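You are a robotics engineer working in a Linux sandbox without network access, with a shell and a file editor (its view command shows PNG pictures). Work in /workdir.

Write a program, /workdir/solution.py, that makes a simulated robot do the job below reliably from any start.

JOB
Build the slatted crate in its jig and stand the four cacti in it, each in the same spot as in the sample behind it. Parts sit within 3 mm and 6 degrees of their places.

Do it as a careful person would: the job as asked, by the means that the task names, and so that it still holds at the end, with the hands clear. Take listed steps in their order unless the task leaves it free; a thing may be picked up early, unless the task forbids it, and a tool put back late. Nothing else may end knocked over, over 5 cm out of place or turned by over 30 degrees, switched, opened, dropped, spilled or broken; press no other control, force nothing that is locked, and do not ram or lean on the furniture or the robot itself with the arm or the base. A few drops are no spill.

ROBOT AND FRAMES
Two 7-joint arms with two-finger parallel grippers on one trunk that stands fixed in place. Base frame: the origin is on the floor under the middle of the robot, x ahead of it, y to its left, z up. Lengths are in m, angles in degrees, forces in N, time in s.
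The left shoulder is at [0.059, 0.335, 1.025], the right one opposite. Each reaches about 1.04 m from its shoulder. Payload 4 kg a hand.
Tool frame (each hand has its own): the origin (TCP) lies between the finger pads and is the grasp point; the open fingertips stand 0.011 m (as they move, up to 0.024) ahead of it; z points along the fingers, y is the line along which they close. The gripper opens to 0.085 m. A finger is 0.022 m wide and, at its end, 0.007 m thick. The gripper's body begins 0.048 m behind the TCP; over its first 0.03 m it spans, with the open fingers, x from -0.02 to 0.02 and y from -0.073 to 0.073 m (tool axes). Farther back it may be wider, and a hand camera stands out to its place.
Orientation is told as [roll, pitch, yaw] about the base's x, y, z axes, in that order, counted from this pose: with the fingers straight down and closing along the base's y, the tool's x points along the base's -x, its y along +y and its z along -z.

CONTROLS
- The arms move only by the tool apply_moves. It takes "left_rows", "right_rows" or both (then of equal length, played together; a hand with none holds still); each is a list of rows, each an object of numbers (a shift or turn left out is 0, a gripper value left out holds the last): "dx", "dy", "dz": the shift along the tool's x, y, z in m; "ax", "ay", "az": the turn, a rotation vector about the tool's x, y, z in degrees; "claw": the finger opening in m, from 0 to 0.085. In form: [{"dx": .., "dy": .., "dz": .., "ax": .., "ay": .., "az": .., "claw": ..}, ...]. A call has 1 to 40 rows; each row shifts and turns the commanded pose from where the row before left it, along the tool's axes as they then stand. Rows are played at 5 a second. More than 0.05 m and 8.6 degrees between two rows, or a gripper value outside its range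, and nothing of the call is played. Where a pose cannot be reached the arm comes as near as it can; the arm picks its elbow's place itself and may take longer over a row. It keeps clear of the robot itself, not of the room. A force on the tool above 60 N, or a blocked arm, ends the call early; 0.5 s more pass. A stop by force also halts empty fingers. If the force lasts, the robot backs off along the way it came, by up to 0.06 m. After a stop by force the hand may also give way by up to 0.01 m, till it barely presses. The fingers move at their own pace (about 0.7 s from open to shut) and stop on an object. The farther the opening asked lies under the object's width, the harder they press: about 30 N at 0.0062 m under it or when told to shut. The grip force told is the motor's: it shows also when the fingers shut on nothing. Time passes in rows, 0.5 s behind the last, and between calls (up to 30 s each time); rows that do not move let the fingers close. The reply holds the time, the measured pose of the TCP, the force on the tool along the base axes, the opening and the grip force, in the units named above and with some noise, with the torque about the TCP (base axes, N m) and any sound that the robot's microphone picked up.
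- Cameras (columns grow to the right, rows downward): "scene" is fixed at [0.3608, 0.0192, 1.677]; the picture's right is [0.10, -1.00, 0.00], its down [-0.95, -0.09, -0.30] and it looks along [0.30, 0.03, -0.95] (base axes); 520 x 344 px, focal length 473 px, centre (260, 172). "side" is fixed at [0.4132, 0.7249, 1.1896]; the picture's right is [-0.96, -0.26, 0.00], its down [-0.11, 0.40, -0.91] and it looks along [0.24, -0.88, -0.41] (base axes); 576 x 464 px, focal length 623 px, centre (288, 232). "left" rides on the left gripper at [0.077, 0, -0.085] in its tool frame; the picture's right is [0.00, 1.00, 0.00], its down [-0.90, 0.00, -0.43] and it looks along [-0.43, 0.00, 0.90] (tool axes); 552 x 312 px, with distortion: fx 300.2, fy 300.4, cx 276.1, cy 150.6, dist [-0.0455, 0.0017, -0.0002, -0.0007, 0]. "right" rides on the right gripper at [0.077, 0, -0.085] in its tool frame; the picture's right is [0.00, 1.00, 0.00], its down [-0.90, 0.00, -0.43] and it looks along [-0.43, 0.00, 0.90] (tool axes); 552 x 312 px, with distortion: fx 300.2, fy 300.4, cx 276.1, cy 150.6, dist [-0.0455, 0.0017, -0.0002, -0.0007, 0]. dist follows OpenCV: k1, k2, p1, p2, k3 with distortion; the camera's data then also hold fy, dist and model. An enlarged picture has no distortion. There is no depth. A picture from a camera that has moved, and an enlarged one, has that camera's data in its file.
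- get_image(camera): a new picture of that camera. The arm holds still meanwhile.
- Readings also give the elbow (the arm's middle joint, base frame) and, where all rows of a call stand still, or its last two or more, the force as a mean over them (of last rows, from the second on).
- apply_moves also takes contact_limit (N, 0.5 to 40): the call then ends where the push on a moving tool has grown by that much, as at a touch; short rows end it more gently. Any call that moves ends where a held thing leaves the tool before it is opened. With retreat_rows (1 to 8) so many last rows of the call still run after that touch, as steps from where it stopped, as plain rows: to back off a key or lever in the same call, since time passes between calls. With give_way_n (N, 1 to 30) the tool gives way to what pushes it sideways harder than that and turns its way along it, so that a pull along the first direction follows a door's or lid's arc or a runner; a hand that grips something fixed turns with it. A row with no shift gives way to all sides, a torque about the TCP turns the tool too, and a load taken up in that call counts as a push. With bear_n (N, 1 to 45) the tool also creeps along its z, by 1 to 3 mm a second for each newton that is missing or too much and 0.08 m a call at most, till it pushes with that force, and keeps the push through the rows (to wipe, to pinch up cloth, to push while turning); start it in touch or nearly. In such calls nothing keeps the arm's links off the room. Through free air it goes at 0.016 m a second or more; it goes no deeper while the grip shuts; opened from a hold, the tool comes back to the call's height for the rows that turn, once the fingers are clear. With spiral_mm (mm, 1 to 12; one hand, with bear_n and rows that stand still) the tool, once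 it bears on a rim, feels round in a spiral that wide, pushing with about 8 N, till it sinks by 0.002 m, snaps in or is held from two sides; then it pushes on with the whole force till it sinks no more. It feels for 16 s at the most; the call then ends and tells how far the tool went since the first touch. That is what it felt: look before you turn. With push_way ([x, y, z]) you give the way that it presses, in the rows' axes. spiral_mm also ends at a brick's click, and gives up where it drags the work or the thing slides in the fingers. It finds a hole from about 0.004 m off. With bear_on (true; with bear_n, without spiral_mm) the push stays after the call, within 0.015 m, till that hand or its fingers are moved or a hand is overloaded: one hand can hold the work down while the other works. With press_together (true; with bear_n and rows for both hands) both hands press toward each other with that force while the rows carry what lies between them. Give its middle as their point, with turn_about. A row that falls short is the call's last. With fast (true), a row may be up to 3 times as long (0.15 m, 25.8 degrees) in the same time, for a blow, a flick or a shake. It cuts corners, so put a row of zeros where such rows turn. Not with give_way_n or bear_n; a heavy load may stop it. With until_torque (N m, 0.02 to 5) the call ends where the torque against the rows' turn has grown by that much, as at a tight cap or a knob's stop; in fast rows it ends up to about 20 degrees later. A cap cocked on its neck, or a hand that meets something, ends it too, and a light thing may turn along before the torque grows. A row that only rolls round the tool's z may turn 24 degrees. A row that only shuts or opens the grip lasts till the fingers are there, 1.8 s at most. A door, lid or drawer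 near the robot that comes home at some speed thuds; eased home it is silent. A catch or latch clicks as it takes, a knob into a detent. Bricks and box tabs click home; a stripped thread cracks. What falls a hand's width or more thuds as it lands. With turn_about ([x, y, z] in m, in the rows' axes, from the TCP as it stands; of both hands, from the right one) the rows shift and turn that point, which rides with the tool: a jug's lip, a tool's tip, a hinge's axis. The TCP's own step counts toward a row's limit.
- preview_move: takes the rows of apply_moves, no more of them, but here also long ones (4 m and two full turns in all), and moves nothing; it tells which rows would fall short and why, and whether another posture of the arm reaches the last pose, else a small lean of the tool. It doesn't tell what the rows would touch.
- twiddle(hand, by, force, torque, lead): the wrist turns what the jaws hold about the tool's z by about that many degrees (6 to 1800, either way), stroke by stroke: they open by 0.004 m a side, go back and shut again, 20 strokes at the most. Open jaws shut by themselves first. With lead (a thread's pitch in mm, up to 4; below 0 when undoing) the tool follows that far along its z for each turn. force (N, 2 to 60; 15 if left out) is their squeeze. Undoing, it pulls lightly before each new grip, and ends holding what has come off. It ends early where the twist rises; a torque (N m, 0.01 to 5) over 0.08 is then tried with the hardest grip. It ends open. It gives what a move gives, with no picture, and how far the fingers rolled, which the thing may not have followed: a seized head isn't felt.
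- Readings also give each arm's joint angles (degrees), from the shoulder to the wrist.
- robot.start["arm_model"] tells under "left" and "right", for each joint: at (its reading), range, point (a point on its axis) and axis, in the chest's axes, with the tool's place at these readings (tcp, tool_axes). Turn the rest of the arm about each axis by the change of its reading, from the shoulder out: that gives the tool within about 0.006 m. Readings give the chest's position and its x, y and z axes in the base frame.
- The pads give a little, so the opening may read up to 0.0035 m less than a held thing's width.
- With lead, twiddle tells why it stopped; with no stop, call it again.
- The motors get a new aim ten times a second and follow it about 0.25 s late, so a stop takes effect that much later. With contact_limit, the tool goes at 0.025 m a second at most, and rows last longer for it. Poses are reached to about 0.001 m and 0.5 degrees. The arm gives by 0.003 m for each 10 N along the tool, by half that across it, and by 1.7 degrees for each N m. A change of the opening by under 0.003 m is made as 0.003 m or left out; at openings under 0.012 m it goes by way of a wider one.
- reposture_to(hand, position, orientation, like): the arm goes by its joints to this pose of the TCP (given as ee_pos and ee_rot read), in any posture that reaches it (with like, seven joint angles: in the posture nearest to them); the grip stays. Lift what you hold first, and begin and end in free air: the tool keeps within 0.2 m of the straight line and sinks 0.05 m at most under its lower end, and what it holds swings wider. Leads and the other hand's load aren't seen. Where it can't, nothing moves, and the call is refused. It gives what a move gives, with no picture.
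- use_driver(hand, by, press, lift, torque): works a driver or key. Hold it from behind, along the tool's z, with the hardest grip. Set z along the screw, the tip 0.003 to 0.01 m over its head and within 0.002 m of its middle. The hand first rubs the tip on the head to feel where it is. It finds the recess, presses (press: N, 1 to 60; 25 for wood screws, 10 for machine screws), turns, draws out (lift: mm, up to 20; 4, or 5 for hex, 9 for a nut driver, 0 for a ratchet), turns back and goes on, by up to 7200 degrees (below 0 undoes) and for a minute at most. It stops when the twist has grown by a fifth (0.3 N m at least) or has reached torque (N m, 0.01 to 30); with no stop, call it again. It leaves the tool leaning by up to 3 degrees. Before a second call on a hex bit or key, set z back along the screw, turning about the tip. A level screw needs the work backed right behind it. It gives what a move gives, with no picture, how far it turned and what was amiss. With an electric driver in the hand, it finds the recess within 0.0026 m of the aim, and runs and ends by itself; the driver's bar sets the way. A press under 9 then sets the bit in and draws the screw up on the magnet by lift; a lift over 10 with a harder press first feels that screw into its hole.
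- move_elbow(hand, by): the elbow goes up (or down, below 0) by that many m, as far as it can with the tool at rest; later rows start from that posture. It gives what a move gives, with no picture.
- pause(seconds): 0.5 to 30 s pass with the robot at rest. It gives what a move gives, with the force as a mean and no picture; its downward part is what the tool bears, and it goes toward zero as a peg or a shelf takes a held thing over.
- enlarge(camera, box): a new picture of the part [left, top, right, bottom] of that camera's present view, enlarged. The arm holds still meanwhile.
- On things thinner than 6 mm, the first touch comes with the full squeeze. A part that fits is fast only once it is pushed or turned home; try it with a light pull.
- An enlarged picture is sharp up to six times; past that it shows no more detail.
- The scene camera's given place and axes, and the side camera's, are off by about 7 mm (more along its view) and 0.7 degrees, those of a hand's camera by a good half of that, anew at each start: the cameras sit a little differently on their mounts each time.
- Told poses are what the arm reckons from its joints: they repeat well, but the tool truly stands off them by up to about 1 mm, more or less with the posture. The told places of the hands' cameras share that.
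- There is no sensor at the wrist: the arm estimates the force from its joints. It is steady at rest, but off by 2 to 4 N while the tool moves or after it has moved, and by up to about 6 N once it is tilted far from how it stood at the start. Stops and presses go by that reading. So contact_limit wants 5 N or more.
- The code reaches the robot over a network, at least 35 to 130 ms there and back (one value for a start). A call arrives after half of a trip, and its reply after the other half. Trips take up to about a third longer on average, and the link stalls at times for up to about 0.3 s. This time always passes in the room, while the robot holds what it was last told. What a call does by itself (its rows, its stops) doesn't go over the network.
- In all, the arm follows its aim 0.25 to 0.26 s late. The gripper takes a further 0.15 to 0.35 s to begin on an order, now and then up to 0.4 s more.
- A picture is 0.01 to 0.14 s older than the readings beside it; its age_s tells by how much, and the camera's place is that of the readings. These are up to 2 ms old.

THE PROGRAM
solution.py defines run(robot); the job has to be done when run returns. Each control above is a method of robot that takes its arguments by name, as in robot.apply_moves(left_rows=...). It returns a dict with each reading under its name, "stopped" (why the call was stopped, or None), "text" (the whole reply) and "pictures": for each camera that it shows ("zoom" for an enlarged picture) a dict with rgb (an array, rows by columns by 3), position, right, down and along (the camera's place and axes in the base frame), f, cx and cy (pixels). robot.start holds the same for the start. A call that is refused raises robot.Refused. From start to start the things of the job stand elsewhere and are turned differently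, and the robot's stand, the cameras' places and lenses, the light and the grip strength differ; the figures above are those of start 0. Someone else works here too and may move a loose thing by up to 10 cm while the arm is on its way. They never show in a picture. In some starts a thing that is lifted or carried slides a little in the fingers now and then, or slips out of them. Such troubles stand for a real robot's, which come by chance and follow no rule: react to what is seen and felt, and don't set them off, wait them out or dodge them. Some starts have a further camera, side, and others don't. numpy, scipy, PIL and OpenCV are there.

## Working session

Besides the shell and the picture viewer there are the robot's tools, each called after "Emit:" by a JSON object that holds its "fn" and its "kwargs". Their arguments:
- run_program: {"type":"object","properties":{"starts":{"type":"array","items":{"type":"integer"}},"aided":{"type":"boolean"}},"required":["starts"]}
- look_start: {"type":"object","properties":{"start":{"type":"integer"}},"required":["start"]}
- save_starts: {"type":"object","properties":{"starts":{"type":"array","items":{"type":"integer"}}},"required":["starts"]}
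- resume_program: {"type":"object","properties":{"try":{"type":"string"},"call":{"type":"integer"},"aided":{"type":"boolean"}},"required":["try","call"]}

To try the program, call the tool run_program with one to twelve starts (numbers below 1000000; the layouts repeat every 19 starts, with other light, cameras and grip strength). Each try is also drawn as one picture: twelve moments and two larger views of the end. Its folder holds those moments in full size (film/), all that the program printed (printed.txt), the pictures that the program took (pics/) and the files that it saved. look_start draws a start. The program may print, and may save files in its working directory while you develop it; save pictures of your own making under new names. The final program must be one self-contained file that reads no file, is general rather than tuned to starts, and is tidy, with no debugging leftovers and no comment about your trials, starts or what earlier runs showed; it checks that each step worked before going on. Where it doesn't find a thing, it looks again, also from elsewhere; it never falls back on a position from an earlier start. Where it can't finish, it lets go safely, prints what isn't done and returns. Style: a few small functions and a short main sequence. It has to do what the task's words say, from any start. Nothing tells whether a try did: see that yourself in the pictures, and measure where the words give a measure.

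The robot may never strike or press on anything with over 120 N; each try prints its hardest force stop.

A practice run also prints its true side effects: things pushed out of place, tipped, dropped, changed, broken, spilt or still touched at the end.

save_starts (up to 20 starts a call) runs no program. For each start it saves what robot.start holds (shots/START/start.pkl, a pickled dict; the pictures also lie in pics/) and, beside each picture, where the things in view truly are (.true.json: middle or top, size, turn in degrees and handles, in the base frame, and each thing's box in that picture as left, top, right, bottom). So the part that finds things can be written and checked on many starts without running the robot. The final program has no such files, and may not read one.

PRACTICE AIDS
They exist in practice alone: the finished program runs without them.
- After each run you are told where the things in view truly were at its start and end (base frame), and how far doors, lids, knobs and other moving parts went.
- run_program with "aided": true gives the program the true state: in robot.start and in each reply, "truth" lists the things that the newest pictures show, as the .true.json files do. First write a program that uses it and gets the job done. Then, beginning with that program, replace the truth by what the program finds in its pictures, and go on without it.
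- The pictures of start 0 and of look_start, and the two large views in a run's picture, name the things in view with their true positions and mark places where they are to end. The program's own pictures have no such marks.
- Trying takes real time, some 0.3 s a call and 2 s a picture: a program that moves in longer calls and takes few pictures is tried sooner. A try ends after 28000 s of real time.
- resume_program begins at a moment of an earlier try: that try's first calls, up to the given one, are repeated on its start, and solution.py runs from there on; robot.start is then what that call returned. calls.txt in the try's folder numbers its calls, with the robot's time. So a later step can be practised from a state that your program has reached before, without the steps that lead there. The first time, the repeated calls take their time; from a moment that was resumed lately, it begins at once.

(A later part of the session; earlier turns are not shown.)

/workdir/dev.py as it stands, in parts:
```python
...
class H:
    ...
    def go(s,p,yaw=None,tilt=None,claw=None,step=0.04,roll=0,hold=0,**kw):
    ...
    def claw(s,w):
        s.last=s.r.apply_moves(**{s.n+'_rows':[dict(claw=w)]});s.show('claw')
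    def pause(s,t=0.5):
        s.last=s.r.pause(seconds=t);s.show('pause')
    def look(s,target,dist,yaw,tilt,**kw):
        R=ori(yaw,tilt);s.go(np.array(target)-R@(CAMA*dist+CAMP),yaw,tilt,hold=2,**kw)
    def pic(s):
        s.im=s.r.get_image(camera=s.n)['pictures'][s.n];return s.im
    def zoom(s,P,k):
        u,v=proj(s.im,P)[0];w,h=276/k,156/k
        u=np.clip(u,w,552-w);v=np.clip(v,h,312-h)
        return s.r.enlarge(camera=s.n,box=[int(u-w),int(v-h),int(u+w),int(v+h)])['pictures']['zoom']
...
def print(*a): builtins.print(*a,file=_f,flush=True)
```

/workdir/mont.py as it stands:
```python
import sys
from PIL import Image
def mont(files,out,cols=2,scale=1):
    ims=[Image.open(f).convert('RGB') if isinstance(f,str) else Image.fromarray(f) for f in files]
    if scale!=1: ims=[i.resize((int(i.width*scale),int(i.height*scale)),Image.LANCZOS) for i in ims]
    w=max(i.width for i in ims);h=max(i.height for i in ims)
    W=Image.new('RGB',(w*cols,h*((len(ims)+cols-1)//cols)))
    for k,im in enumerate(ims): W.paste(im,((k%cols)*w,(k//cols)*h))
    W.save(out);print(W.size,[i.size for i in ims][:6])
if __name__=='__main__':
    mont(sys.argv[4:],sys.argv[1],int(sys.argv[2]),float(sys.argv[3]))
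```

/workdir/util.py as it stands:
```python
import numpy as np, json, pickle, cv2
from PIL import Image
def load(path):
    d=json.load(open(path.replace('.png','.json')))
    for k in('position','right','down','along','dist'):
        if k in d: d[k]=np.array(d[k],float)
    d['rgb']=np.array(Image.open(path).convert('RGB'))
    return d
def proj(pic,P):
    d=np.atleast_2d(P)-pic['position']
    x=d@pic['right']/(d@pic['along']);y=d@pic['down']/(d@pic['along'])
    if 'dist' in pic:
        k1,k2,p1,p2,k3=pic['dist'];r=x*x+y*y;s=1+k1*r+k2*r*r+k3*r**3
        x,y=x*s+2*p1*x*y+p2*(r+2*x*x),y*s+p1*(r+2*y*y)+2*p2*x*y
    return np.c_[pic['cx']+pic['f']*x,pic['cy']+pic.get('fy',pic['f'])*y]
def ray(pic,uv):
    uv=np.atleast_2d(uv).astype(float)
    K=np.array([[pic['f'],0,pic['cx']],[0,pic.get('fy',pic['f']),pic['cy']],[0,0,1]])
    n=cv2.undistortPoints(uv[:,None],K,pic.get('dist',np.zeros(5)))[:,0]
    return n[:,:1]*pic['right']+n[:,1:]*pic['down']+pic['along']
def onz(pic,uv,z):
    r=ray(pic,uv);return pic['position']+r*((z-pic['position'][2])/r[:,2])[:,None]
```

View /workdir/v/a.png

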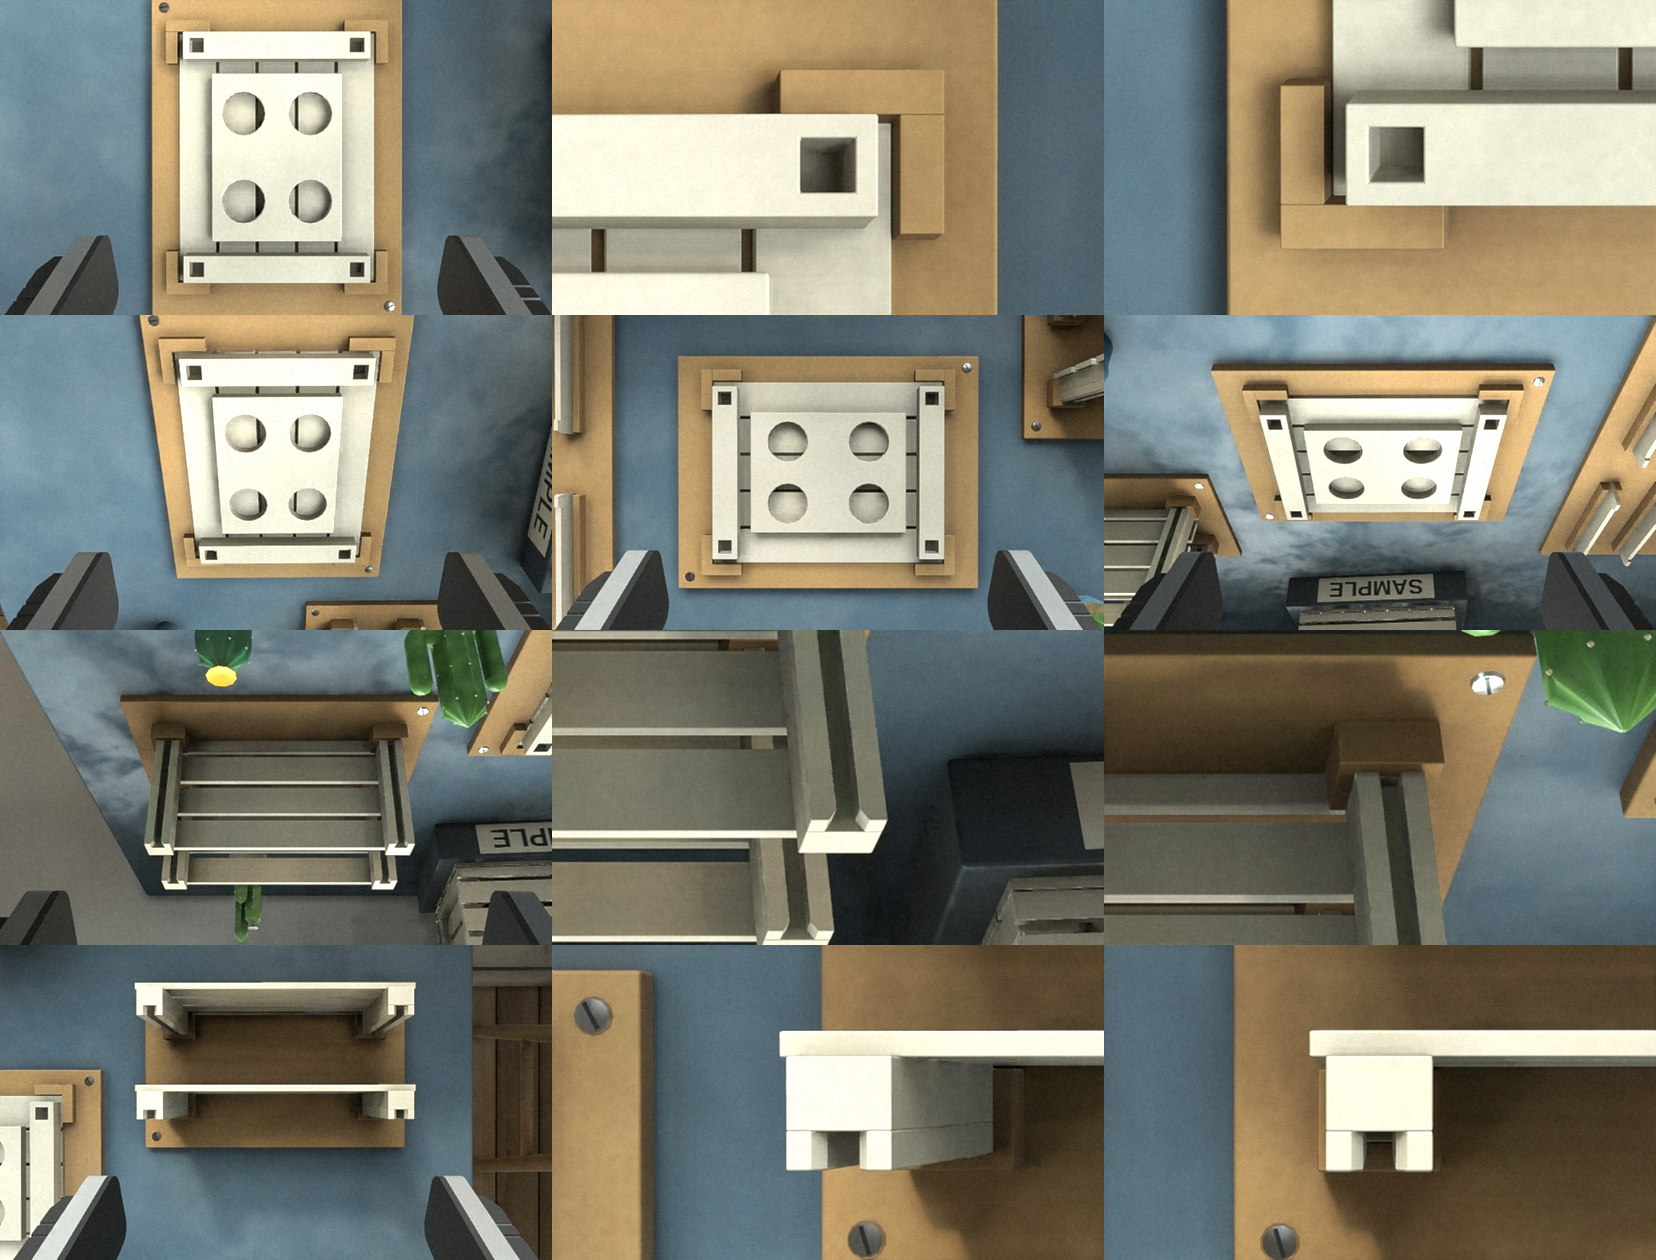

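View /workdir/v/b.png

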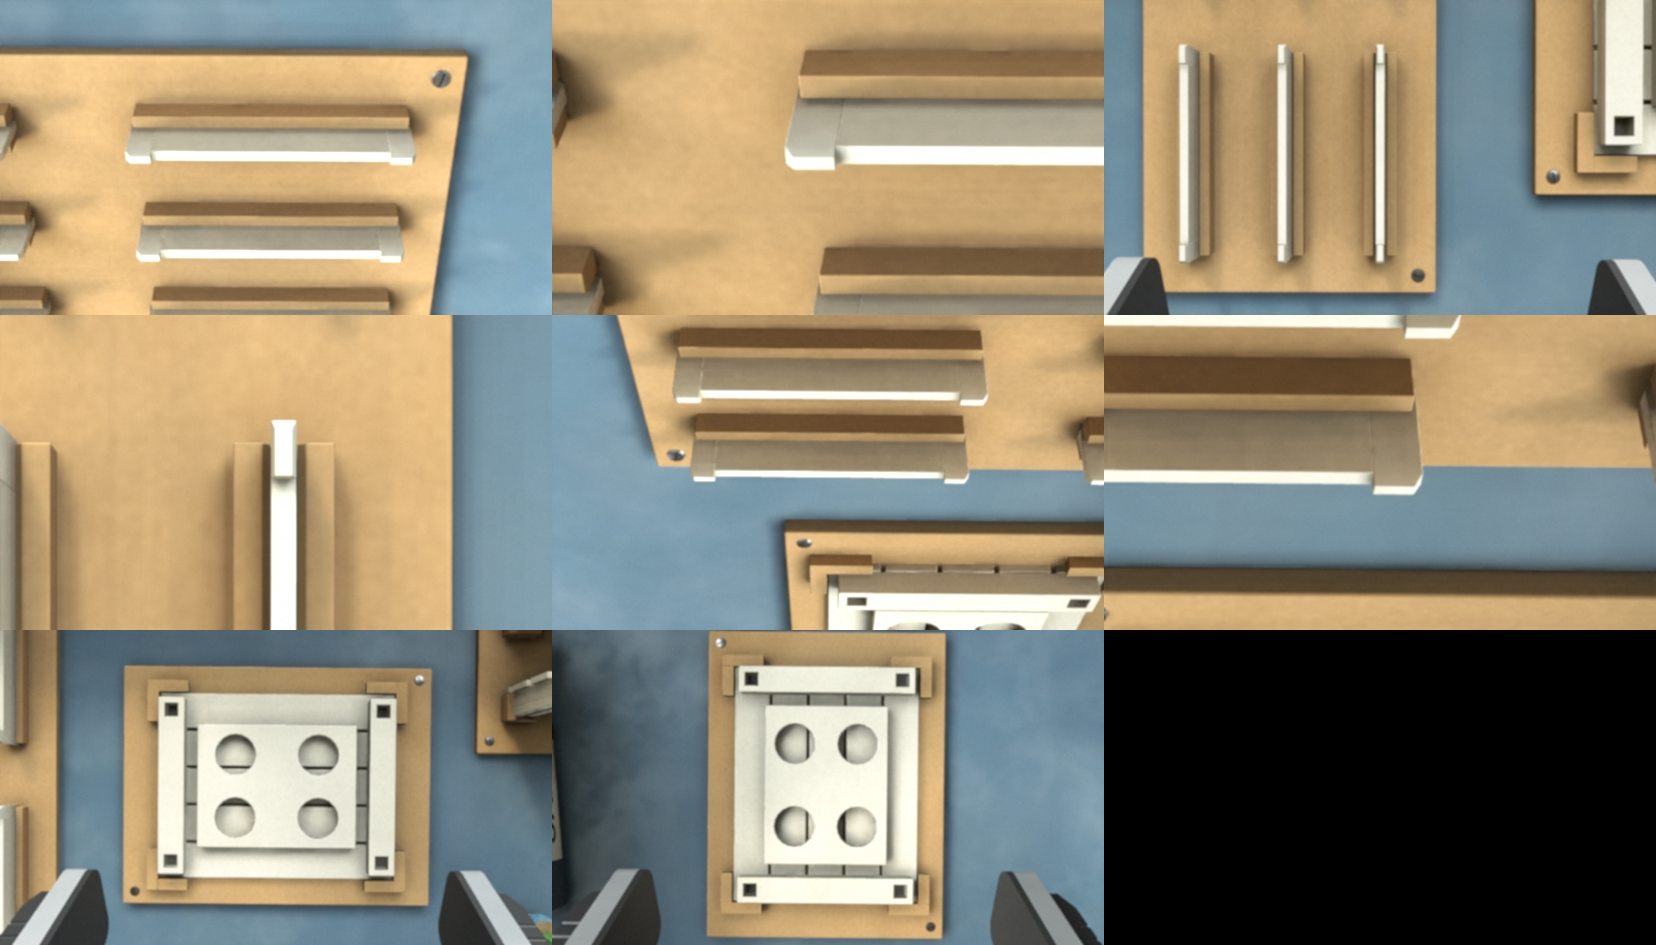

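```bash
cd /workdir && cat > fitdev.py <<'E'
from util import *
from scipy.spatial.transform import Rotation as Rot
from scipy.optimize import least_squares
from scipy.ndimage import map_coordinates, gaussian_filter
import glob
def corr(pic,c):
    A=np.c_[pic['right'],pic['down'],pic['along']];U,_,V=np.linalg.svd(A);A=U@V
    B=A@Rot.from_rotvec(c[3:6]).as_matrix()
    return {**pic,'position':pic['position']+A@c[:3],'right':B[:,0],'down':B[:,1],'along':B[:,2]}
def seg(a,b,out,n=6,m=0.15):
    a,b=np.array(a,float),np.array(b,float);t=np.linspace(m,1-m,n)[:,None]
    return np.c_[a+(b-a)*t,np.tile((b-a)/np.linalg.norm(b-a),(n,1)),np.tile(out,(n,1))]
def rect(x0,x1,y0,y1,z,s=1,n=6):
    return np.r_[seg([x0,y0,z],[x1,y0,z],[0,-s,0],n),seg([x0,y1,z],[x1,y1,z],[0,s,0],n),seg([x0,y0,z],[x0,y1,z],[-s,0,0],n),seg([x1,y0,z],[x1,y1,z],[s,0,0],n)]
def circ(x,y,z,r,s=1,n=24):
    a=np.arange(n)*2*np.pi/n;c,d=np.cos(a),np.sin(a);o=0*a
    return np.c_[x+r*c,y+r*d,z+o,-d,c,o,s*c,s*d,o]
def place(E,p):
    R=Rot.from_rotvec(p[3:6]).as_matrix();return np.c_[E[:,:3]@R.T+p[:3],E[:,3:6]@R.T,E[:,6:]@R.T]
def match(pic,E,rng):
    if 'g' not in pic: pic['g']=gaussian_filter(pic['rgb'].astype(float).mean(2),0.8)
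    uv=proj(pic,E[:,:3]);t=proj(pic,E[:,:3]+1e-4*E[:,3:6])-uv;o=proj(pic,E[:,:3]+1e-4*E[:,6:])-uv
    n=np.c_[t[:,1],-t[:,0]]/np.linalg.norm(t,axis=1)[:,None];n*=np.sign((n*o).sum(1))[:,None]
    sc=pic['f']/((E[:,:3]-pic['position'])@pic['along'])
    r=max(2,rng*np.median(sc));s=np.arange(-r,r+.01,0.25)
    q=uv[:,None]+s[None,:,None]*n[:,None]
    I=map_coordinates(pic['g'],[q[...,1]-.5,q[...,0]-.5],order=3,mode='nearest')
    G=-np.gradient(I,axis=1)*4;k=np.clip(G.argmax(1),1,len(s)-2);i=np.arange(len(k))
    a,b,c=G[i,k-1],G[i,k],G[i,k+1];d=s[k]+0.25*np.clip(0.5*(a-c)/(a-2*b+c-1e-9),-1,1)
    h,w=pic['g'].shape
    ok=(b>3)&(uv[:,0]>3)&(uv[:,0]<w-3)&(uv[:,1]>3)&(uv[:,1]<h-3)&(k>1)&(k<len(s)-2)
    return uv+d[:,None]*n,n,ok/sc
def fit(pics,model,x0,rngs,prior=None):
    x=np.array(x0,float)
    for rg in rngs:
        M=[]
        for k,p in enumerate(pics):
            c,E=model(x,k);q=corr(p,c);M.append(match(q,E,rg));p['g']=q['g']
        def res(x):
            o=[]
            for k,p in enumerate(pics):
                c,E=model(x,k);uv,n,w=M[k];o.append(((proj(corr(p,c),E[:,:3])-uv)*n).sum(1)*w*1000)
            if prior: o.append(prior(x))
            return np.concatenate(o)
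        r=least_squares(res,x,loss='cauchy',f_scale=max(rg*250,0.15),x_scale=1e-3);x=r.x
    f=r.fun[r.fun!=0];print('n',len(f),'mad mm %.3f'%np.median(abs(f)))
    return x
def draw(pic,E,k=1):
    im=cv2.resize(pic['rgb'],None,fx=k,fy=k,interpolation=cv2.INTER_CUBIC)
    for u,v in proj(pic,E[:,:3])*k:
        if abs(u)<1e4 and abs(v)<1e4: cv2.circle(im,(int(u),int(v)),1,(255,0,0),-1)
    return im
E
cat > m1.py <<'E'
from fitdev import *
from mont import mont
np.set_printoptions(precision=2,suppress=True,linewidth=150)
P='runs/004_start11/pics/'
pics=[load(P+f'{n:03d}_zoom.png') for n in(6,11,15,19,7,8)]
def sock(a,b,s): return np.concatenate([rect(i*a-s,i*a+s,j*b-s,j*b+s,0,-1) for i in(-1,1) for j in(-1,1)])
def model(x,k): return x[:6],place(sock(*x[10:13]),np.r_[x[6:9],0,0,x[9]])
x0=np.r_[np.zeros(6),0.678,-0.04,0.748,0,0.0415,0.058,0.00375]
x=fit(pics[:4],model,x0,[0.006,0.004,0.002,0.001],lambda x:np.r_[x[:3]/0.04,x[3:6]/0.07,(x[10:]-x0[10:])/0.005])
x=fit(pics,model,x,[0.002,0.001,0.0007])
print(x*1000)
np.save('v/c11.npy',x)
# per-picture pose, for posture error
for k in range(4):
    y=fit([pics[k]],lambda y,_:(x[:6],place(sock(*x[10:13]),y)),np.r_[x[6:9],0,0,x[9]],[0.001,0.0007]);print(y*1000)
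def ortho(pic,z,cx,cy,w,h,s):
    X,Y=np.meshgrid(cx+h-(np.arange(int(2*h/s))+.5)*s,cy+w-(np.arange(int(2*w/s))+.5)*s,indexing='ij')
    uv=proj(pic,np.c_[X.ravel(),Y.ravel(),np.full(X.size,z)]).reshape(*X.shape,2).astype('f4')-.5
    return cv2.remap(pic['rgb'],uv[...,0],uv[...,1],cv2.INTER_CUBIC)
for n in(7,8,29,32,23,24):
    p=corr(load(P+f'{n:03d}_zoom.png'),x[:6]);print(n,p['f'],p['position']*1000)
p=corr(load(P+'007_zoom.png'),x[:6]);print('batten/socket', (onz(p,[[326,115],[326,216],[249,138],[304,192]],x[8])-x[6:9])*1000)
p=corr(load(P+'006_zoom.png'),x[:6]);print('plate', (onz(p,[[212,74],[341,240],[222,113],[265,113],[289,201],[332,201]],x[8]-0.002)-x[6:9])*1000)
p=corr(load(P+'032_zoom.png'),x[:6]);print('post', (onz(p,[[206,85],[206,111],[222,111],[329,111],[222,185],[222,226],[249,226],[262,226],[291,226],[304,226],[329,226]],x[8]+0.055)-[0.726,-0.235,0])*1000)
E
python3 m1.py
```

```text
n 385 mad mm 0.102
n 427 mad mm 0.100
[  0.53   1.07  -0.33   6.71  -3.92  -0.83 678.23 -39.54 747.96   0.96  41.    57.28   3.66]
n 96 mad mm 0.055
[678.2  -39.64 748.15  -0.76   2.05   1.07]
n 96 mad mm 0.054
[678.25 -39.84 747.62  -0.63   1.3   -0.69]
n 94 mad mm 0.046
[678.31 -39.56 748.     4.19   0.75   2.44]
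n 96 mad mm 0.056
[677.81 -39.33 748.25  -1.5   -0.28  -0.76]
7 1782.0 [678.93 -38.07 988.24]
8 1783.7 [678.83 -38.07 988.24]
29 1780.4 [ 727.03 -234.63 1002.24]
32 1799.1 [ 726.43 -177.23 1002.64]
23 1785.4 [ 465.83 -234.27  918.  ]
24 1787.1 [ 465.83 -234.27  918.  ]
batten/socket [[47.62 64.13  0.  ]
 [47.64 50.53  0.  ]
 [37.26 61.04  0.  ]
 [44.67 53.77  0.  ]]
plate [[-33.44  42.83  -2.  ]
 [ 33.04 -42.64  -2.  ]
 [-28.29  22.75  -2.  ]
 [ -6.13  22.75  -2.  ]
 [  6.25 -22.57  -2.  ]
 [ 28.39 -22.55  -2.  ]]
post [[  8.43  66.05 802.96]
 [  5.54  66.05 802.96]
 [  5.55  64.27 802.96]
 [  5.57  52.39 802.96]
 [ -2.67  64.25 802.96]
 [ -7.22  64.25 802.96]
 [ -7.21  61.25 802.96]
 [ -7.21  59.81 802.96]
 [ -7.2   56.59 802.96]
 [ -7.2   55.14 802.96]
 [ -7.2   52.37 802.96]]
```

```bash
cd /workdir && cat > m2.py <<'E'
from fitdev import *
from mont import mont
np.set_printoptions(precision=2,suppress=True,linewidth=150)
P='runs/004_start11/pics/';c=np.load('v/c11.npy')
def L(n): return corr(load(P+f'{n:03d}_zoom.png'),c[:6])
def tri(*obs):
    A=np.zeros((3,3));b=np.zeros(3)
    for n,u,v in obs:
        p=L(n);r=ray(p,[u,v])[0];r/=np.linalg.norm(r);M=np.eye(3)-np.outer(r,r);A+=M;b+=M@p['position']
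    return np.linalg.solve(A,b)*1000
def onx(n,uv,x):
    p=L(n);r=ray(p,uv);return (p['position']+r*((x-p['position'][0])/r[:,0])[:,None])*1000
print('post top corner',tri((32,222,226),(23,334,190)),tri((32,329,226),(23,245,191)))
p=L(28);print((onz(p,[[136,140],[415,140],[137,160],[163,160],[388,160],[414,160],[136,38],[415,38]],0.803)-[0.726,-0.235,0])*1000)
p=L(15);print('floor',(onz(p,[[160,67],[392,67],[160,247],[392,247]],0.739)-c[6:9])*1000, 'board',(onz(p,[[127,41],[426,41],[127,273],[426,273]],0.736)-c[6:9])*1000)
p=L(28);print('side board',(onz(p,[[146,202],[404,202]],0.735)-[0.726,-0.235,0])*1000)
ims=[cv2.resize(L(23)['rgb'][120:260,200:380],None,fx=4,fy=4,interpolation=cv2.INTER_CUBIC),cv2.resize(L(24)['rgb'][70:210,190:370],None,fx=4,fy=4,interpolation=cv2.INTER_CUBIC)]
ims[1]=np.clip(ims[1]*1.8,0,255).astype('u1')
mont(ims,'v/a.png')
E
python3 m2.py
```

```text
post top corner [ 718.78 -170.82  802.46] [ 718.99 -183.64  802.46]
[[  8.06  63.55 803.  ]
 [  8.15 -62.86 803.  ]
 [ -1.01  63.1  803.  ]
 [ -1.    51.3  803.  ]
 [ -0.91 -50.65 803.  ]
 [ -0.9  -62.42 803.  ]
 [ 54.29  63.56 803.  ]
 [ 54.31 -62.79 803.  ]]
floor [[ 51.63  66.62  -8.96]
 [ 51.93 -65.86  -8.96]
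 [-51.36  66.5   -8.96]
 [-50.93 -66.31  -8.96]] board [[ 67.13  86.46 -11.96]
 [ 67.5  -86.13 -11.96]
 [-67.11  86.36 -11.96]
 [-66.52 -86.78 -11.96]]
side board [[-27.25  78.99 735.  ]
 [-27.08 -77.85 735.  ]]
(1440, 560) [(720, 560), (720, 560)]
```

View /workdir/v/a.png

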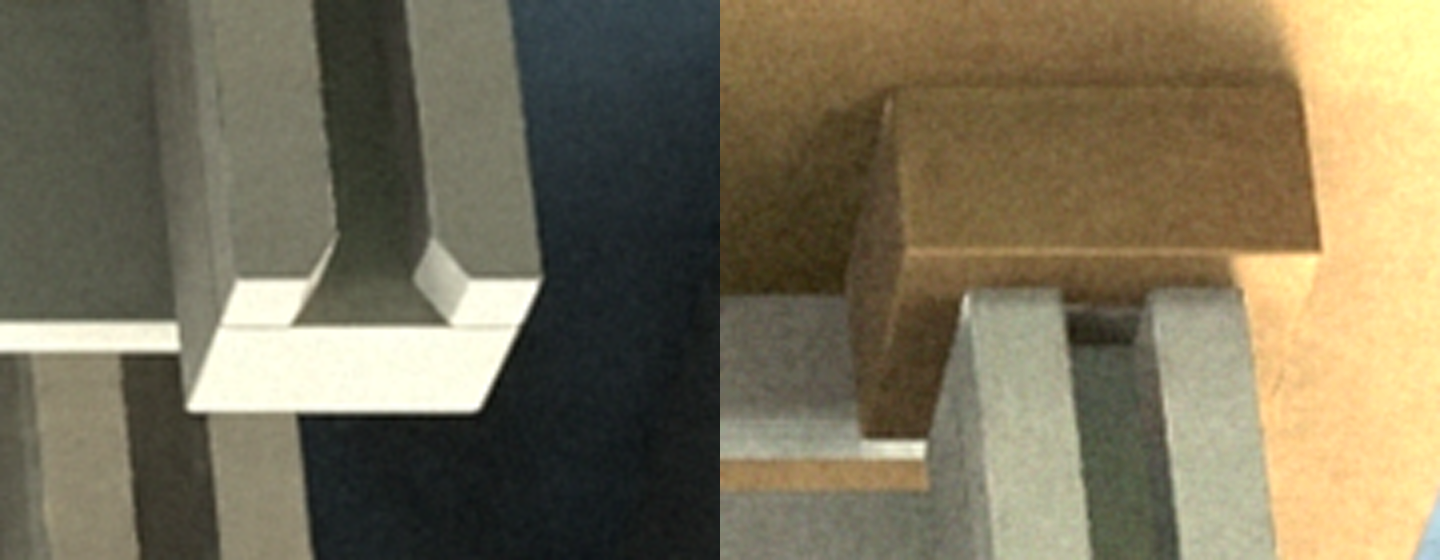

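```bash
cd /workdir && cat > m3.py <<'E'
from fitdev import *
from mont import mont
np.set_printoptions(precision=2,suppress=True,linewidth=150)
P='runs/004_start11/pics/';c=np.load('v/c11.npy')
def L(n): return corr(load(P+f'{n:03d}_zoom.png'),c[:6])
def side(a):
    E=[rect(0.0053,0.0083,-0.066,0.066,0.066,n=20)]
    for j in(-1,1): E.append(rect(-0.0073,0.0053,j*0.058-0.006,j*0.058+0.006,0.068))
    return np.concatenate(E)
ims=[]
for n in(28,29,32,22):
    p=L(n);print(n,p['f'],p['cx'],p['cy'],p['position'],p['along'],p['rgb'].shape)
    ims.append(draw(p,place(side(0),[0.726,-0.235,0.735,0,0,0])))
p=corr(load(P+'027_right.png'),c[:6]);ims.append(draw(p,place(side(0),[0.726,-0.235,0.735,0,0,0])))
p=corr(load(P+'031_right.png'),c[:6]);ims.append(draw(p,place(side(0),[0.726,-0.235,0.735,0,0,0])))
mont(ims,'v/a.png')
E
python3 m3.py
```

```text
28 439.7 274.1 156.5 [ 0.73 -0.23  1.  ] [-0.  0. -1.] (315, 552, 3)
29 1780.4 790.1 154.6 [ 0.73 -0.23  1.  ] [-0.  0. -1.] (315, 552, 3)
32 1799.1 276.5 160.8 [ 0.73 -0.18  1.  ] [-0.  0. -1.] (315, 552, 3)
22 592.5 277.8 160.3 [ 0.47 -0.23  0.92] [ 0.87 -0.   -0.5 ] (315, 552, 3)
(1104, 945) [(552, 315), (552, 315), (552, 315), (552, 315), (552, 312), (552, 312)]
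```

View /workdir/v/a.png

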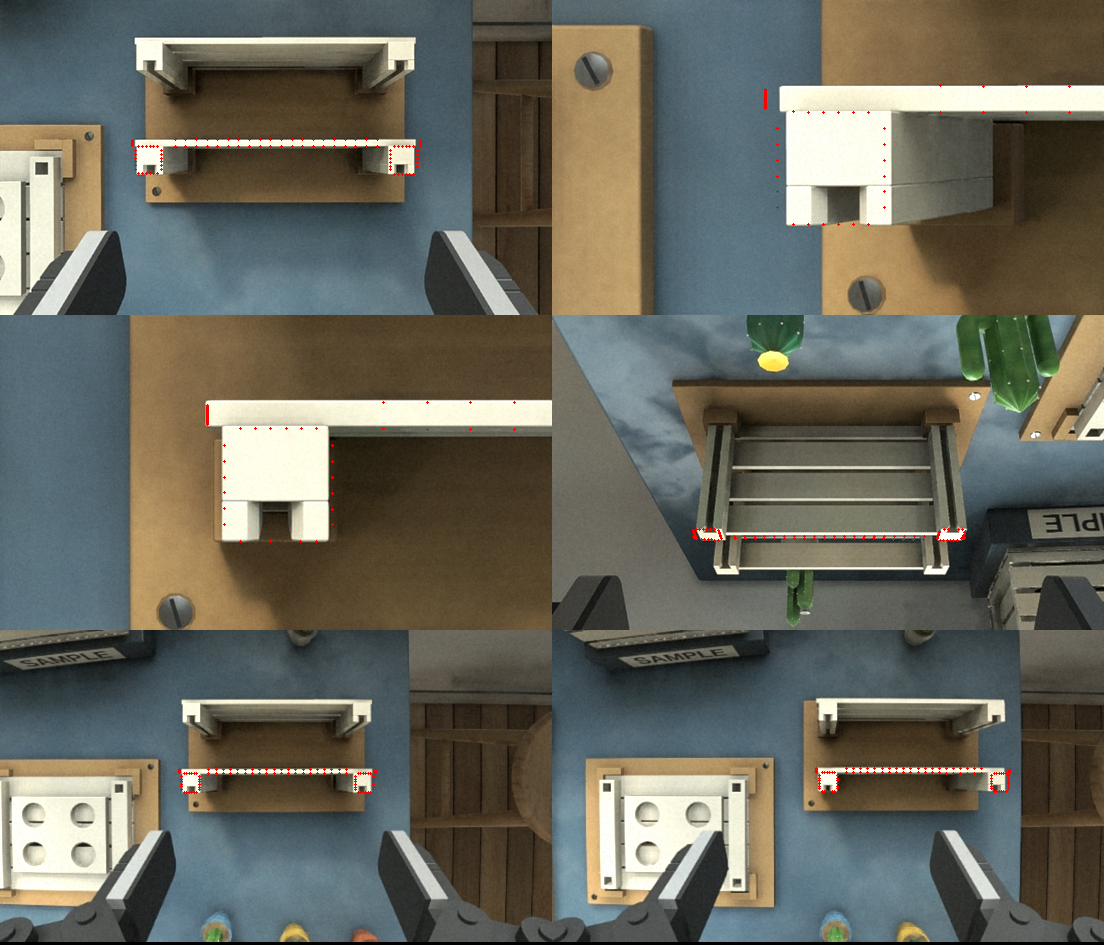

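```bash
cd /workdir && cat > m3.py <<'E'
from fitdev import *
from mont import mont
np.set_printoptions(precision=2,suppress=True,linewidth=150)
P='runs/004_start11/pics/';c=np.load('v/c11.npy')
def L(n): return load(P+f'{n:03d}_zoom.png')
def sock(a,b,s): return np.concatenate([rect(i*a-s,i*a+s,j*b-s,j*b+s,0,-1) for i in(-1,1) for j in(-1,1)])
def side(a,front):
    zs,hl,b,w,d,t=a
    E=[seg([0,-0.045,zs],[0,0.045,zs],[-1,0,0],12),seg([t,-0.045,zs],[t,0.045,zs],[1,0,0],12)]
    for j in(-1,1):
        if not front: E.append(seg([0,j*hl,zs],[t,j*hl,zs],[0,j,0],3))
        E+= [seg([-d,j*b+k*w,0],[0,j*b+k*w,0],[0,k,0]) for k in(-1,1)]
        E+= [seg([-d,j*b+k*w,0],[-d,j*b+k*0.003,0],[-1,0,0],3) for k in(-1,1)]
        if front: E.append(seg([0,j*b-w,0],[0,j*b+w,0],[1,0,0]))
    return np.concatenate(E)
ns=(6,11,15,19,7,8,28,29,32,22,23);pics=[L(n) for n in ns]
grp=[0,1,2,3,0,0,4,4,5,6,6]
def model(x,k):
    cc=x[:6].copy();cc[:3]+=x[24+3*grp[k]:27+3*grp[k]]
    if k<6: return cc,place(sock(*x[10:13]),np.r_[x[6:9],0,0,x[9]])
    return cc,place(side(x[18:24],k>8),np.r_[x[13:16],0,0,x[16]])
x0=np.r_[c,0.7315,-0.2347,0.8025,0,0,-0.007,0.066,0.0575,0.006,0.0127,0.003,np.zeros(21)]
x=fit(pics,model,x0,[0.0015,0.001,0.0007],lambda x:np.r_[x[24:]/0.0015,(x-x0)[:24]/0.05])
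print((x*1000)[:13],(x*1000)[13:24],(x*1000)[24:],sep='\n')
mont([draw(corr(pics[k],model(x,k)[0]),model(x,k)[1]) for k in(6,7,9,10)],'v/a.png')
np.save('v/x11.npy',x)
p=corr(pics[9],model(x,9)[0])
r=ray(p,[[270,v] for v in(122,152,184,219)]);print('slat tops',(p['position']+r*((x[13]+0.0015-p['position'][0])/r[:,0])[:,None]-x[13:16])*1000)
p=corr(L(24),model(x,9)[0])
r=ray(p,[[270,70+288/4],[270,70+250/4],[270,70+85/4]]);print('post foot',(p['position']+r*((x[13]-x[22]-p['position'][0])/r[:,0])[:,None]-x[13:16])*1000)
E
python3 m3.py
```

```text
n 688 mad mm 0.046
[ -0.26   1.35  -4.93   7.1   -1.98   1.19 677.98 -39.6  748.32  -0.91  41.65  58.23   3.7 ]
[ 731.38 -234.33  803.37   -0.35   -0.     -4.04   66.22   58.16    6.06   13.03    3.08]
[ 0.1  -0.15  0.42 -0.   -0.   -0.33  0.38  0.2  -0.03 -0.06  0.01  0.05  0.   -0.05 -0.13 -0.09  0.12 -0.   -0.08 -0.07  0.12]
(1104, 630) [(552, 315), (552, 315), (552, 315), (552, 315)]
slat tops [[  1.5   -5.03 -61.57]
 [  1.5   -4.91 -42.55]
 [  1.5   -4.8  -23.44]
 [  1.5   -4.68  -3.82]]
post foot [[-13.03  55.34 -59.23]
 [-13.03  55.52 -61.23]
 [-13.03  56.32 -70.06]]
```

View /workdir/v/a.png

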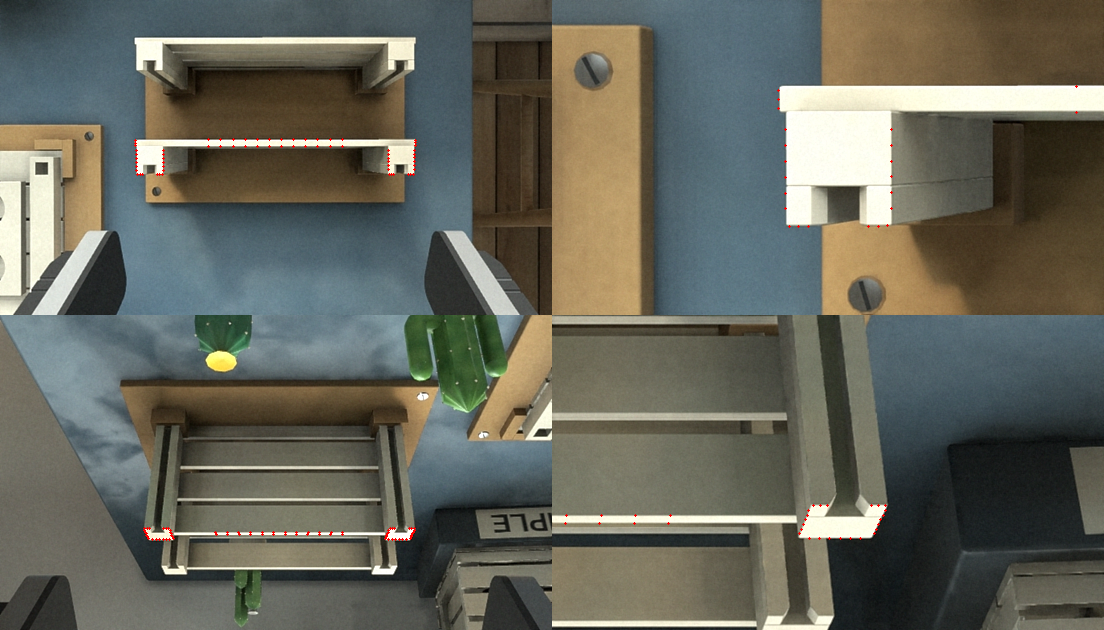

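```bash
cd /workdir && cat > m4.py <<'E'
from fitdev import *
from mont import mont
np.set_printoptions(precision=2,suppress=True,linewidth=150)
P='runs/004_start11/pics/'
def L(n): return load(P+f'{n:03d}_zoom.png')
def sock(a,b,s): return np.concatenate([rect(i*a-s,i*a+s,j*b-s,j*b+s,0,-1) for i in(-1,1) for j in(-1,1)])
def slat(a,k):
    zb,t,hl,he,te=a
    E=[seg([-0.03,j*t,zb],[0.03,j*t,zb],[0,j,0],12) for j in(-1,1)]
    for i in(-1,1):
        E+=[seg([i*0.034,j*te,0],[i*0.038,j*te,0],[0,j,0],4) for j in(-1,1)]
        E+=[seg([i*he,-te,0],[i*he,te,0],[-i,0,0],3)] if k not in(4,5) else []
    return np.concatenate(E)
ns=(53,57,38,39,43,44,47,48);pics=[L(n) for n in ns]
grp=[0,1,2,2,3,3,4,4]
def model(x,k):
    cc=x[:6].copy();cc[:3]+=x[20+3*grp[k]:23+3*grp[k]]
    if k<2: return cc,place(sock(0.0415,0.058,0.0037),np.r_[x[6:9],0,0,x[9]])
    return cc,place(slat(x[14:19],k),np.r_[x[10:13],0,0,x[13]])
x0=np.r_[np.zeros(6),0.678,-0.04,0.748,0,0.626,0.109,0.754,0,-0.003,0.0015,0.04,0.033,0.0013,0,np.zeros(15)]
pr=lambda x:np.r_[x[20:]/0.0015,(x-x0)[:6]/0.05,(x-x0)[6:20]/0.01]
x=fit(pics[:2],model,x0,[0.006,0.004,0.002,0.001],pr)
x=fit(pics,model,x,[0.003,0.002,0.001,0.0007],pr)
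print((x*1000)[:10],(x*1000)[10:20],(x*1000)[20:],sep='\n')
mont([draw(corr(pics[k],model(x,k)[0]),model(x,k)[1]) for k in(3,4,5,7)],'v/a.png')
def ony(k,uv,dy):
    p=corr(pics[k],model(x,k)[0]);r=ray(p,uv);return (p['position']+r*((x[11]+dy-p['position'][1])/r[:,1])[:,None]-x[10:13])*1000
print('39',ony(3,[[234,150],[243,163],[243,98],[248,74],[253,51]],-0.0013))
p=corr(pics[4],model(x,4)[0]);print('43',(onz(p,[[276,44],[276,262],[181,44],[87,44]],x[12]-0.001)-x[10:13])*1000,(onz(p,[[332,292],[40,292]],0.735)-x[10:13])*1000)
p=corr(pics[5],model(x,5)[0]);print('44',(onz(p,[[234,128],[263,128],[305,128],[334,128]],0.743)-x[10:13])*1000)
# floor holes / plate / board
xr=np.load('v/x11.npy');ps=[L(n) for n in(6,11,15,19)]
def m2(y,k):
    cc=xr[:6].copy();cc[:3]+=xr[24+3*k:27+3*k]
    E=[circ(i*y[0],j*y[1],y[2],y[3],-1) for i in(-1,1) for j in(-1,1)]+[rect(-y[4],y[4],-y[5],y[5],y[2]),rect(-y[6],y[6],-y[7],y[7],y[8])]
    return cc,place(np.concatenate(E),np.r_[xr[6:9],0,0,xr[9]])
print(fit(ps,m2,[0.0175,0.023,-0.003,0.0113,0.0337,0.0433,0.068,0.087,-0.012],[0.002,0.001,0.0007])*1000/1.0035)
E
python3 m4.py
```

```text
n 209 mad mm 0.133
n 418 mad mm 0.075
[  1.    -0.85  -0.58  -4.45  -1.49  -6.83 678.92 -40.78 747.94  -0.1 ]
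[627.   108.2  751.98   0.05  -2.08   1.66  40.    33.12   1.3    0.  ]
[ 0.04 -0.12 -0.05  0.15  0.06  0.04 -0.09  0.01  0.03  0.02 -0.    0.01 -0.12  0.03 -0.04]
(1104, 630) [(552, 315), (552, 315), (552, 315), (552, 315)]
39 [[ 39.94  -1.3   -1.31]
 [ 38.28  -1.3    1.74]
 [ 40.45  -1.3  -14.22]
 [ 40.57  -1.3  -20.56]
 [ 40.67  -1.3  -26.88]]
43 [[ 40.72   0.12  -1.  ]
 [-39.56  -0.02  -1.  ]
 [ 40.67  35.07  -1.  ]
 [ 40.62  69.67  -1.  ]] [[-54.45 -22.13 -16.98]
 [-54.73  93.59 -16.98]]
44 [[38.92  6.33 -8.98]
 [38.92  2.68 -8.98]
 [38.93 -2.61 -8.98]
 [38.93 -6.26 -8.98]]
n 553 mad mm 0.070
[ 17.52  22.99  -3.13  11.23  33.99  43.92  67.85  87.73 -12.16]
```

View /workdir/v/a.png

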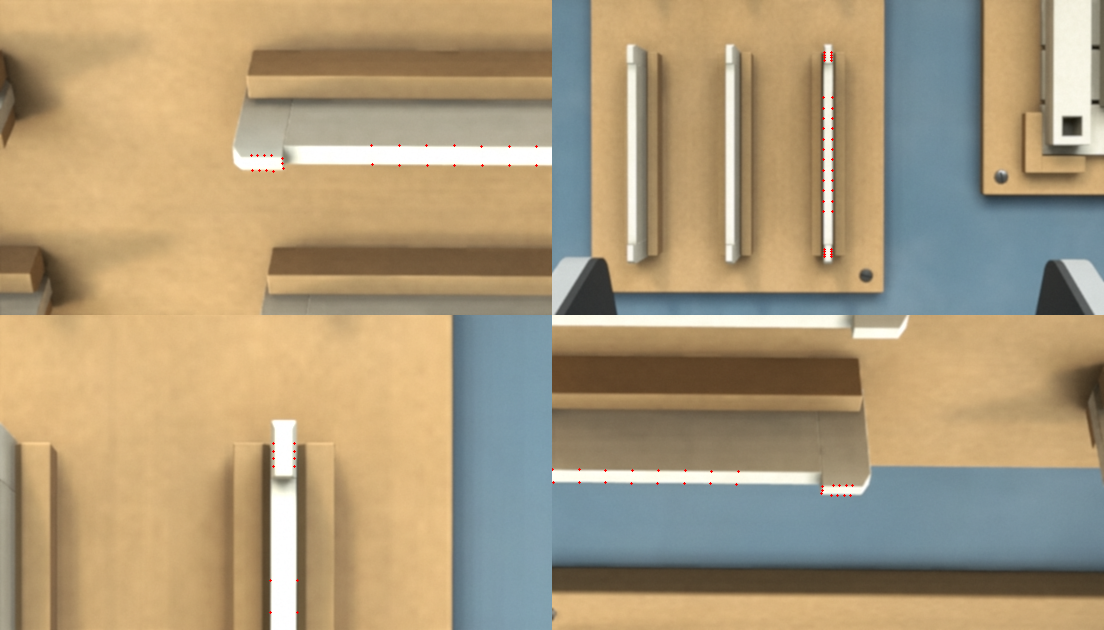

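```bash
cd /workdir && cat > e2.py <<'E'
def run(robot):
    L,R=H(robot,'left'),H(robot,'right');y0=-0.04
    side=robot.start['pictures']['side'];print(side['position'],side['along'])
    d=side['along'].copy();yaw=np.degrees(np.arctan2(d[1],d[0]))%180;print(yaw)
    P=np.array([0.55,0.12,0.98])
    def sz(P,k,cam='side'):
        im=robot.start['pictures'][cam];h,w=im['rgb'].shape[:2];u,v=proj(im,P)[0]
        a,b=w/2/k,h/2/k;u=np.clip(u,a,w-a);v=np.clip(v,b,h-b)
        robot.enlarge(camera=cam,box=[int(u-a),int(v-b),int(u+a),int(v+b)])
    L.go([0.5,0.3,1.0],90,0)
    R.go([0.55,-0.12,1.05],-90,0)
    L.go([0.5,0.25,1.05],270,0)
    L.look([0.55,-0.12,1.095],0.34,270,-64.5)
    L.pic()
    for w in(0.085,0.04,0.02,0.0):
        R.claw(w);R.pause();R.pic();L.zoom([0.55,-0.12,1.095],2)
    R.go([0.55,-0.12,1.05],0,0,hold=2);L.zoom([0.53,-0.12,1.11],1.6)
    R.go([0.55,-0.12,1.05],-270,0,hold=2);L.zoom([0.55,-0.12,1.11],1.6)
    L.go([0.5,0.3,1.05],270,0);L.go([0.5,0.3,1.05],0,0)
    R.go([0.72,-0.234,0.9],-90,0,claw=0.02)
    R.go([0.733,-0.2345,0.86],-90,0,hold=2);R.pic()
    R.go([0.733,-0.2345,0.808],-90,0,hold=2,step=0.01);R.pic()
    R.claw(0);R.pause();R.pic()
    R.go([0.733,-0.2345,0.83],step=0.005);R.go([0.70,-0.2345,0.93]);R.go([0.6,-0.1,0.95],-180,0,hold=2);R.pic()
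    L.look([0.6,-0.1,0.91],0.3,300,-64);L.pic();L.zoom([0.6,-0.1,0.91],2);L.zoom([0.658,-0.1,0.88],6);L.zoom([0.542,-0.1,0.88],6)
    R.go([0.6,-0.1,0.95],-90,0,hold=2);L.zoom([0.6,-0.042,0.88],6);R.pic()
    R.go([0.6,-0.1,0.95],-90,25,hold=2);R.pic()
E
cat dev.py e2.py > solution.py
```

```text
(no output)
```

Emit:
{"fn": "run_program", "kwargs": {"starts": [11]}}

```text
start 11: the program ran to its end; ended at 73 s after 50 calls; force stops 0; side effects: crate wall is still touched; picture: runs/005_start11/film.png
truly, at the start (base frame, m): slatted crate side middle [0.726, -0.235, 0.769], turned -90.0 degrees; slatted crate side middle [0.774, -0.235, 0.769], turned -90.0 degrees; eared end slat middle [0.626, 0.181, 0.744], turned -90.0 degrees; eared end slat middle [0.626, 0.145, 0.744], turned -90.0 degrees; eared end slat middle [0.626, 0.109, 0.744], turned -90.0 degrees; eared end slat middle [0.74, 0.181, 0.744], turned -90.0 degrees; eared end slat middle [0.74, 0.145, 0.744], turned -90.0 degrees; eared end slat middle [0.74, 0.109, 0.744], turned -90.0 degrees; big potted barrel cactus middle [0.578, -0.314, 0.76], turned 58.0 degrees; big potted cluster cactus middle [0.86, -0.258, 0.77], turned -117.0 degrees; big potted saguaro cactus middle [0.596, -0.184, 0.777], turned 79.0 degrees; big potted column cactus middle [0.584, -0.251, 0.772], turned -154.0 degrees; dresser cornice middle [0.537, 0.35, 0.739], turned -90.0 degrees; dresser shelf middle [0.601, 0.335, 0.748], turned -90.0 degrees; dresser shelf middle [0.659, 0.335, 0.748], turned -90.0 degrees; plate rack middle [0.74, 0.335, 0.787], turned -90.0 degrees
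truly, at the end (base frame, m): slatted crate side middle [0.593, -0.084, 0.914], turned -90.0 degrees; slatted crate side middle [0.774, -0.235, 0.769], turned -90.0 degrees; eared end slat middle [0.626, 0.181, 0.744], turned -90.0 degrees; eared end slat middle [0.626, 0.145, 0.744], turned -90.0 degrees; eared end slat middle [0.626, 0.109, 0.744], turned -90.0 degrees; eared end slat middle [0.74, 0.181, 0.744], turned -90.0 degrees; eared end slat middle [0.74, 0.145, 0.744], turned -90.0 degrees; eared end slat middle [0.74, 0.109, 0.744], turned -90.0 degrees; big potted barrel cactus middle [0.578, -0.314, 0.76], turned 58.0 degrees; big potted cluster cactus middle [0.86, -0.258, 0.77], turned -117.0 degrees; big potted saguaro cactus middle [0.596, -0.184, 0.777], turned 79.0 degrees; big potted column cactus middle [0.584, -0.251, 0.772], turned -154.0 degrees; crate floor middle [0.678, -0.04, 0.742], turned -90.0 degrees; dresser cornice middle [0.537, 0.35, 0.739], turned -90.0 degrees; dresser shelf middle [0.601, 0.335, 0.748], turned -90.0 degrees; dresser shelf middle [0.659, 0.335, 0.748], turned -90.0 degrees
```

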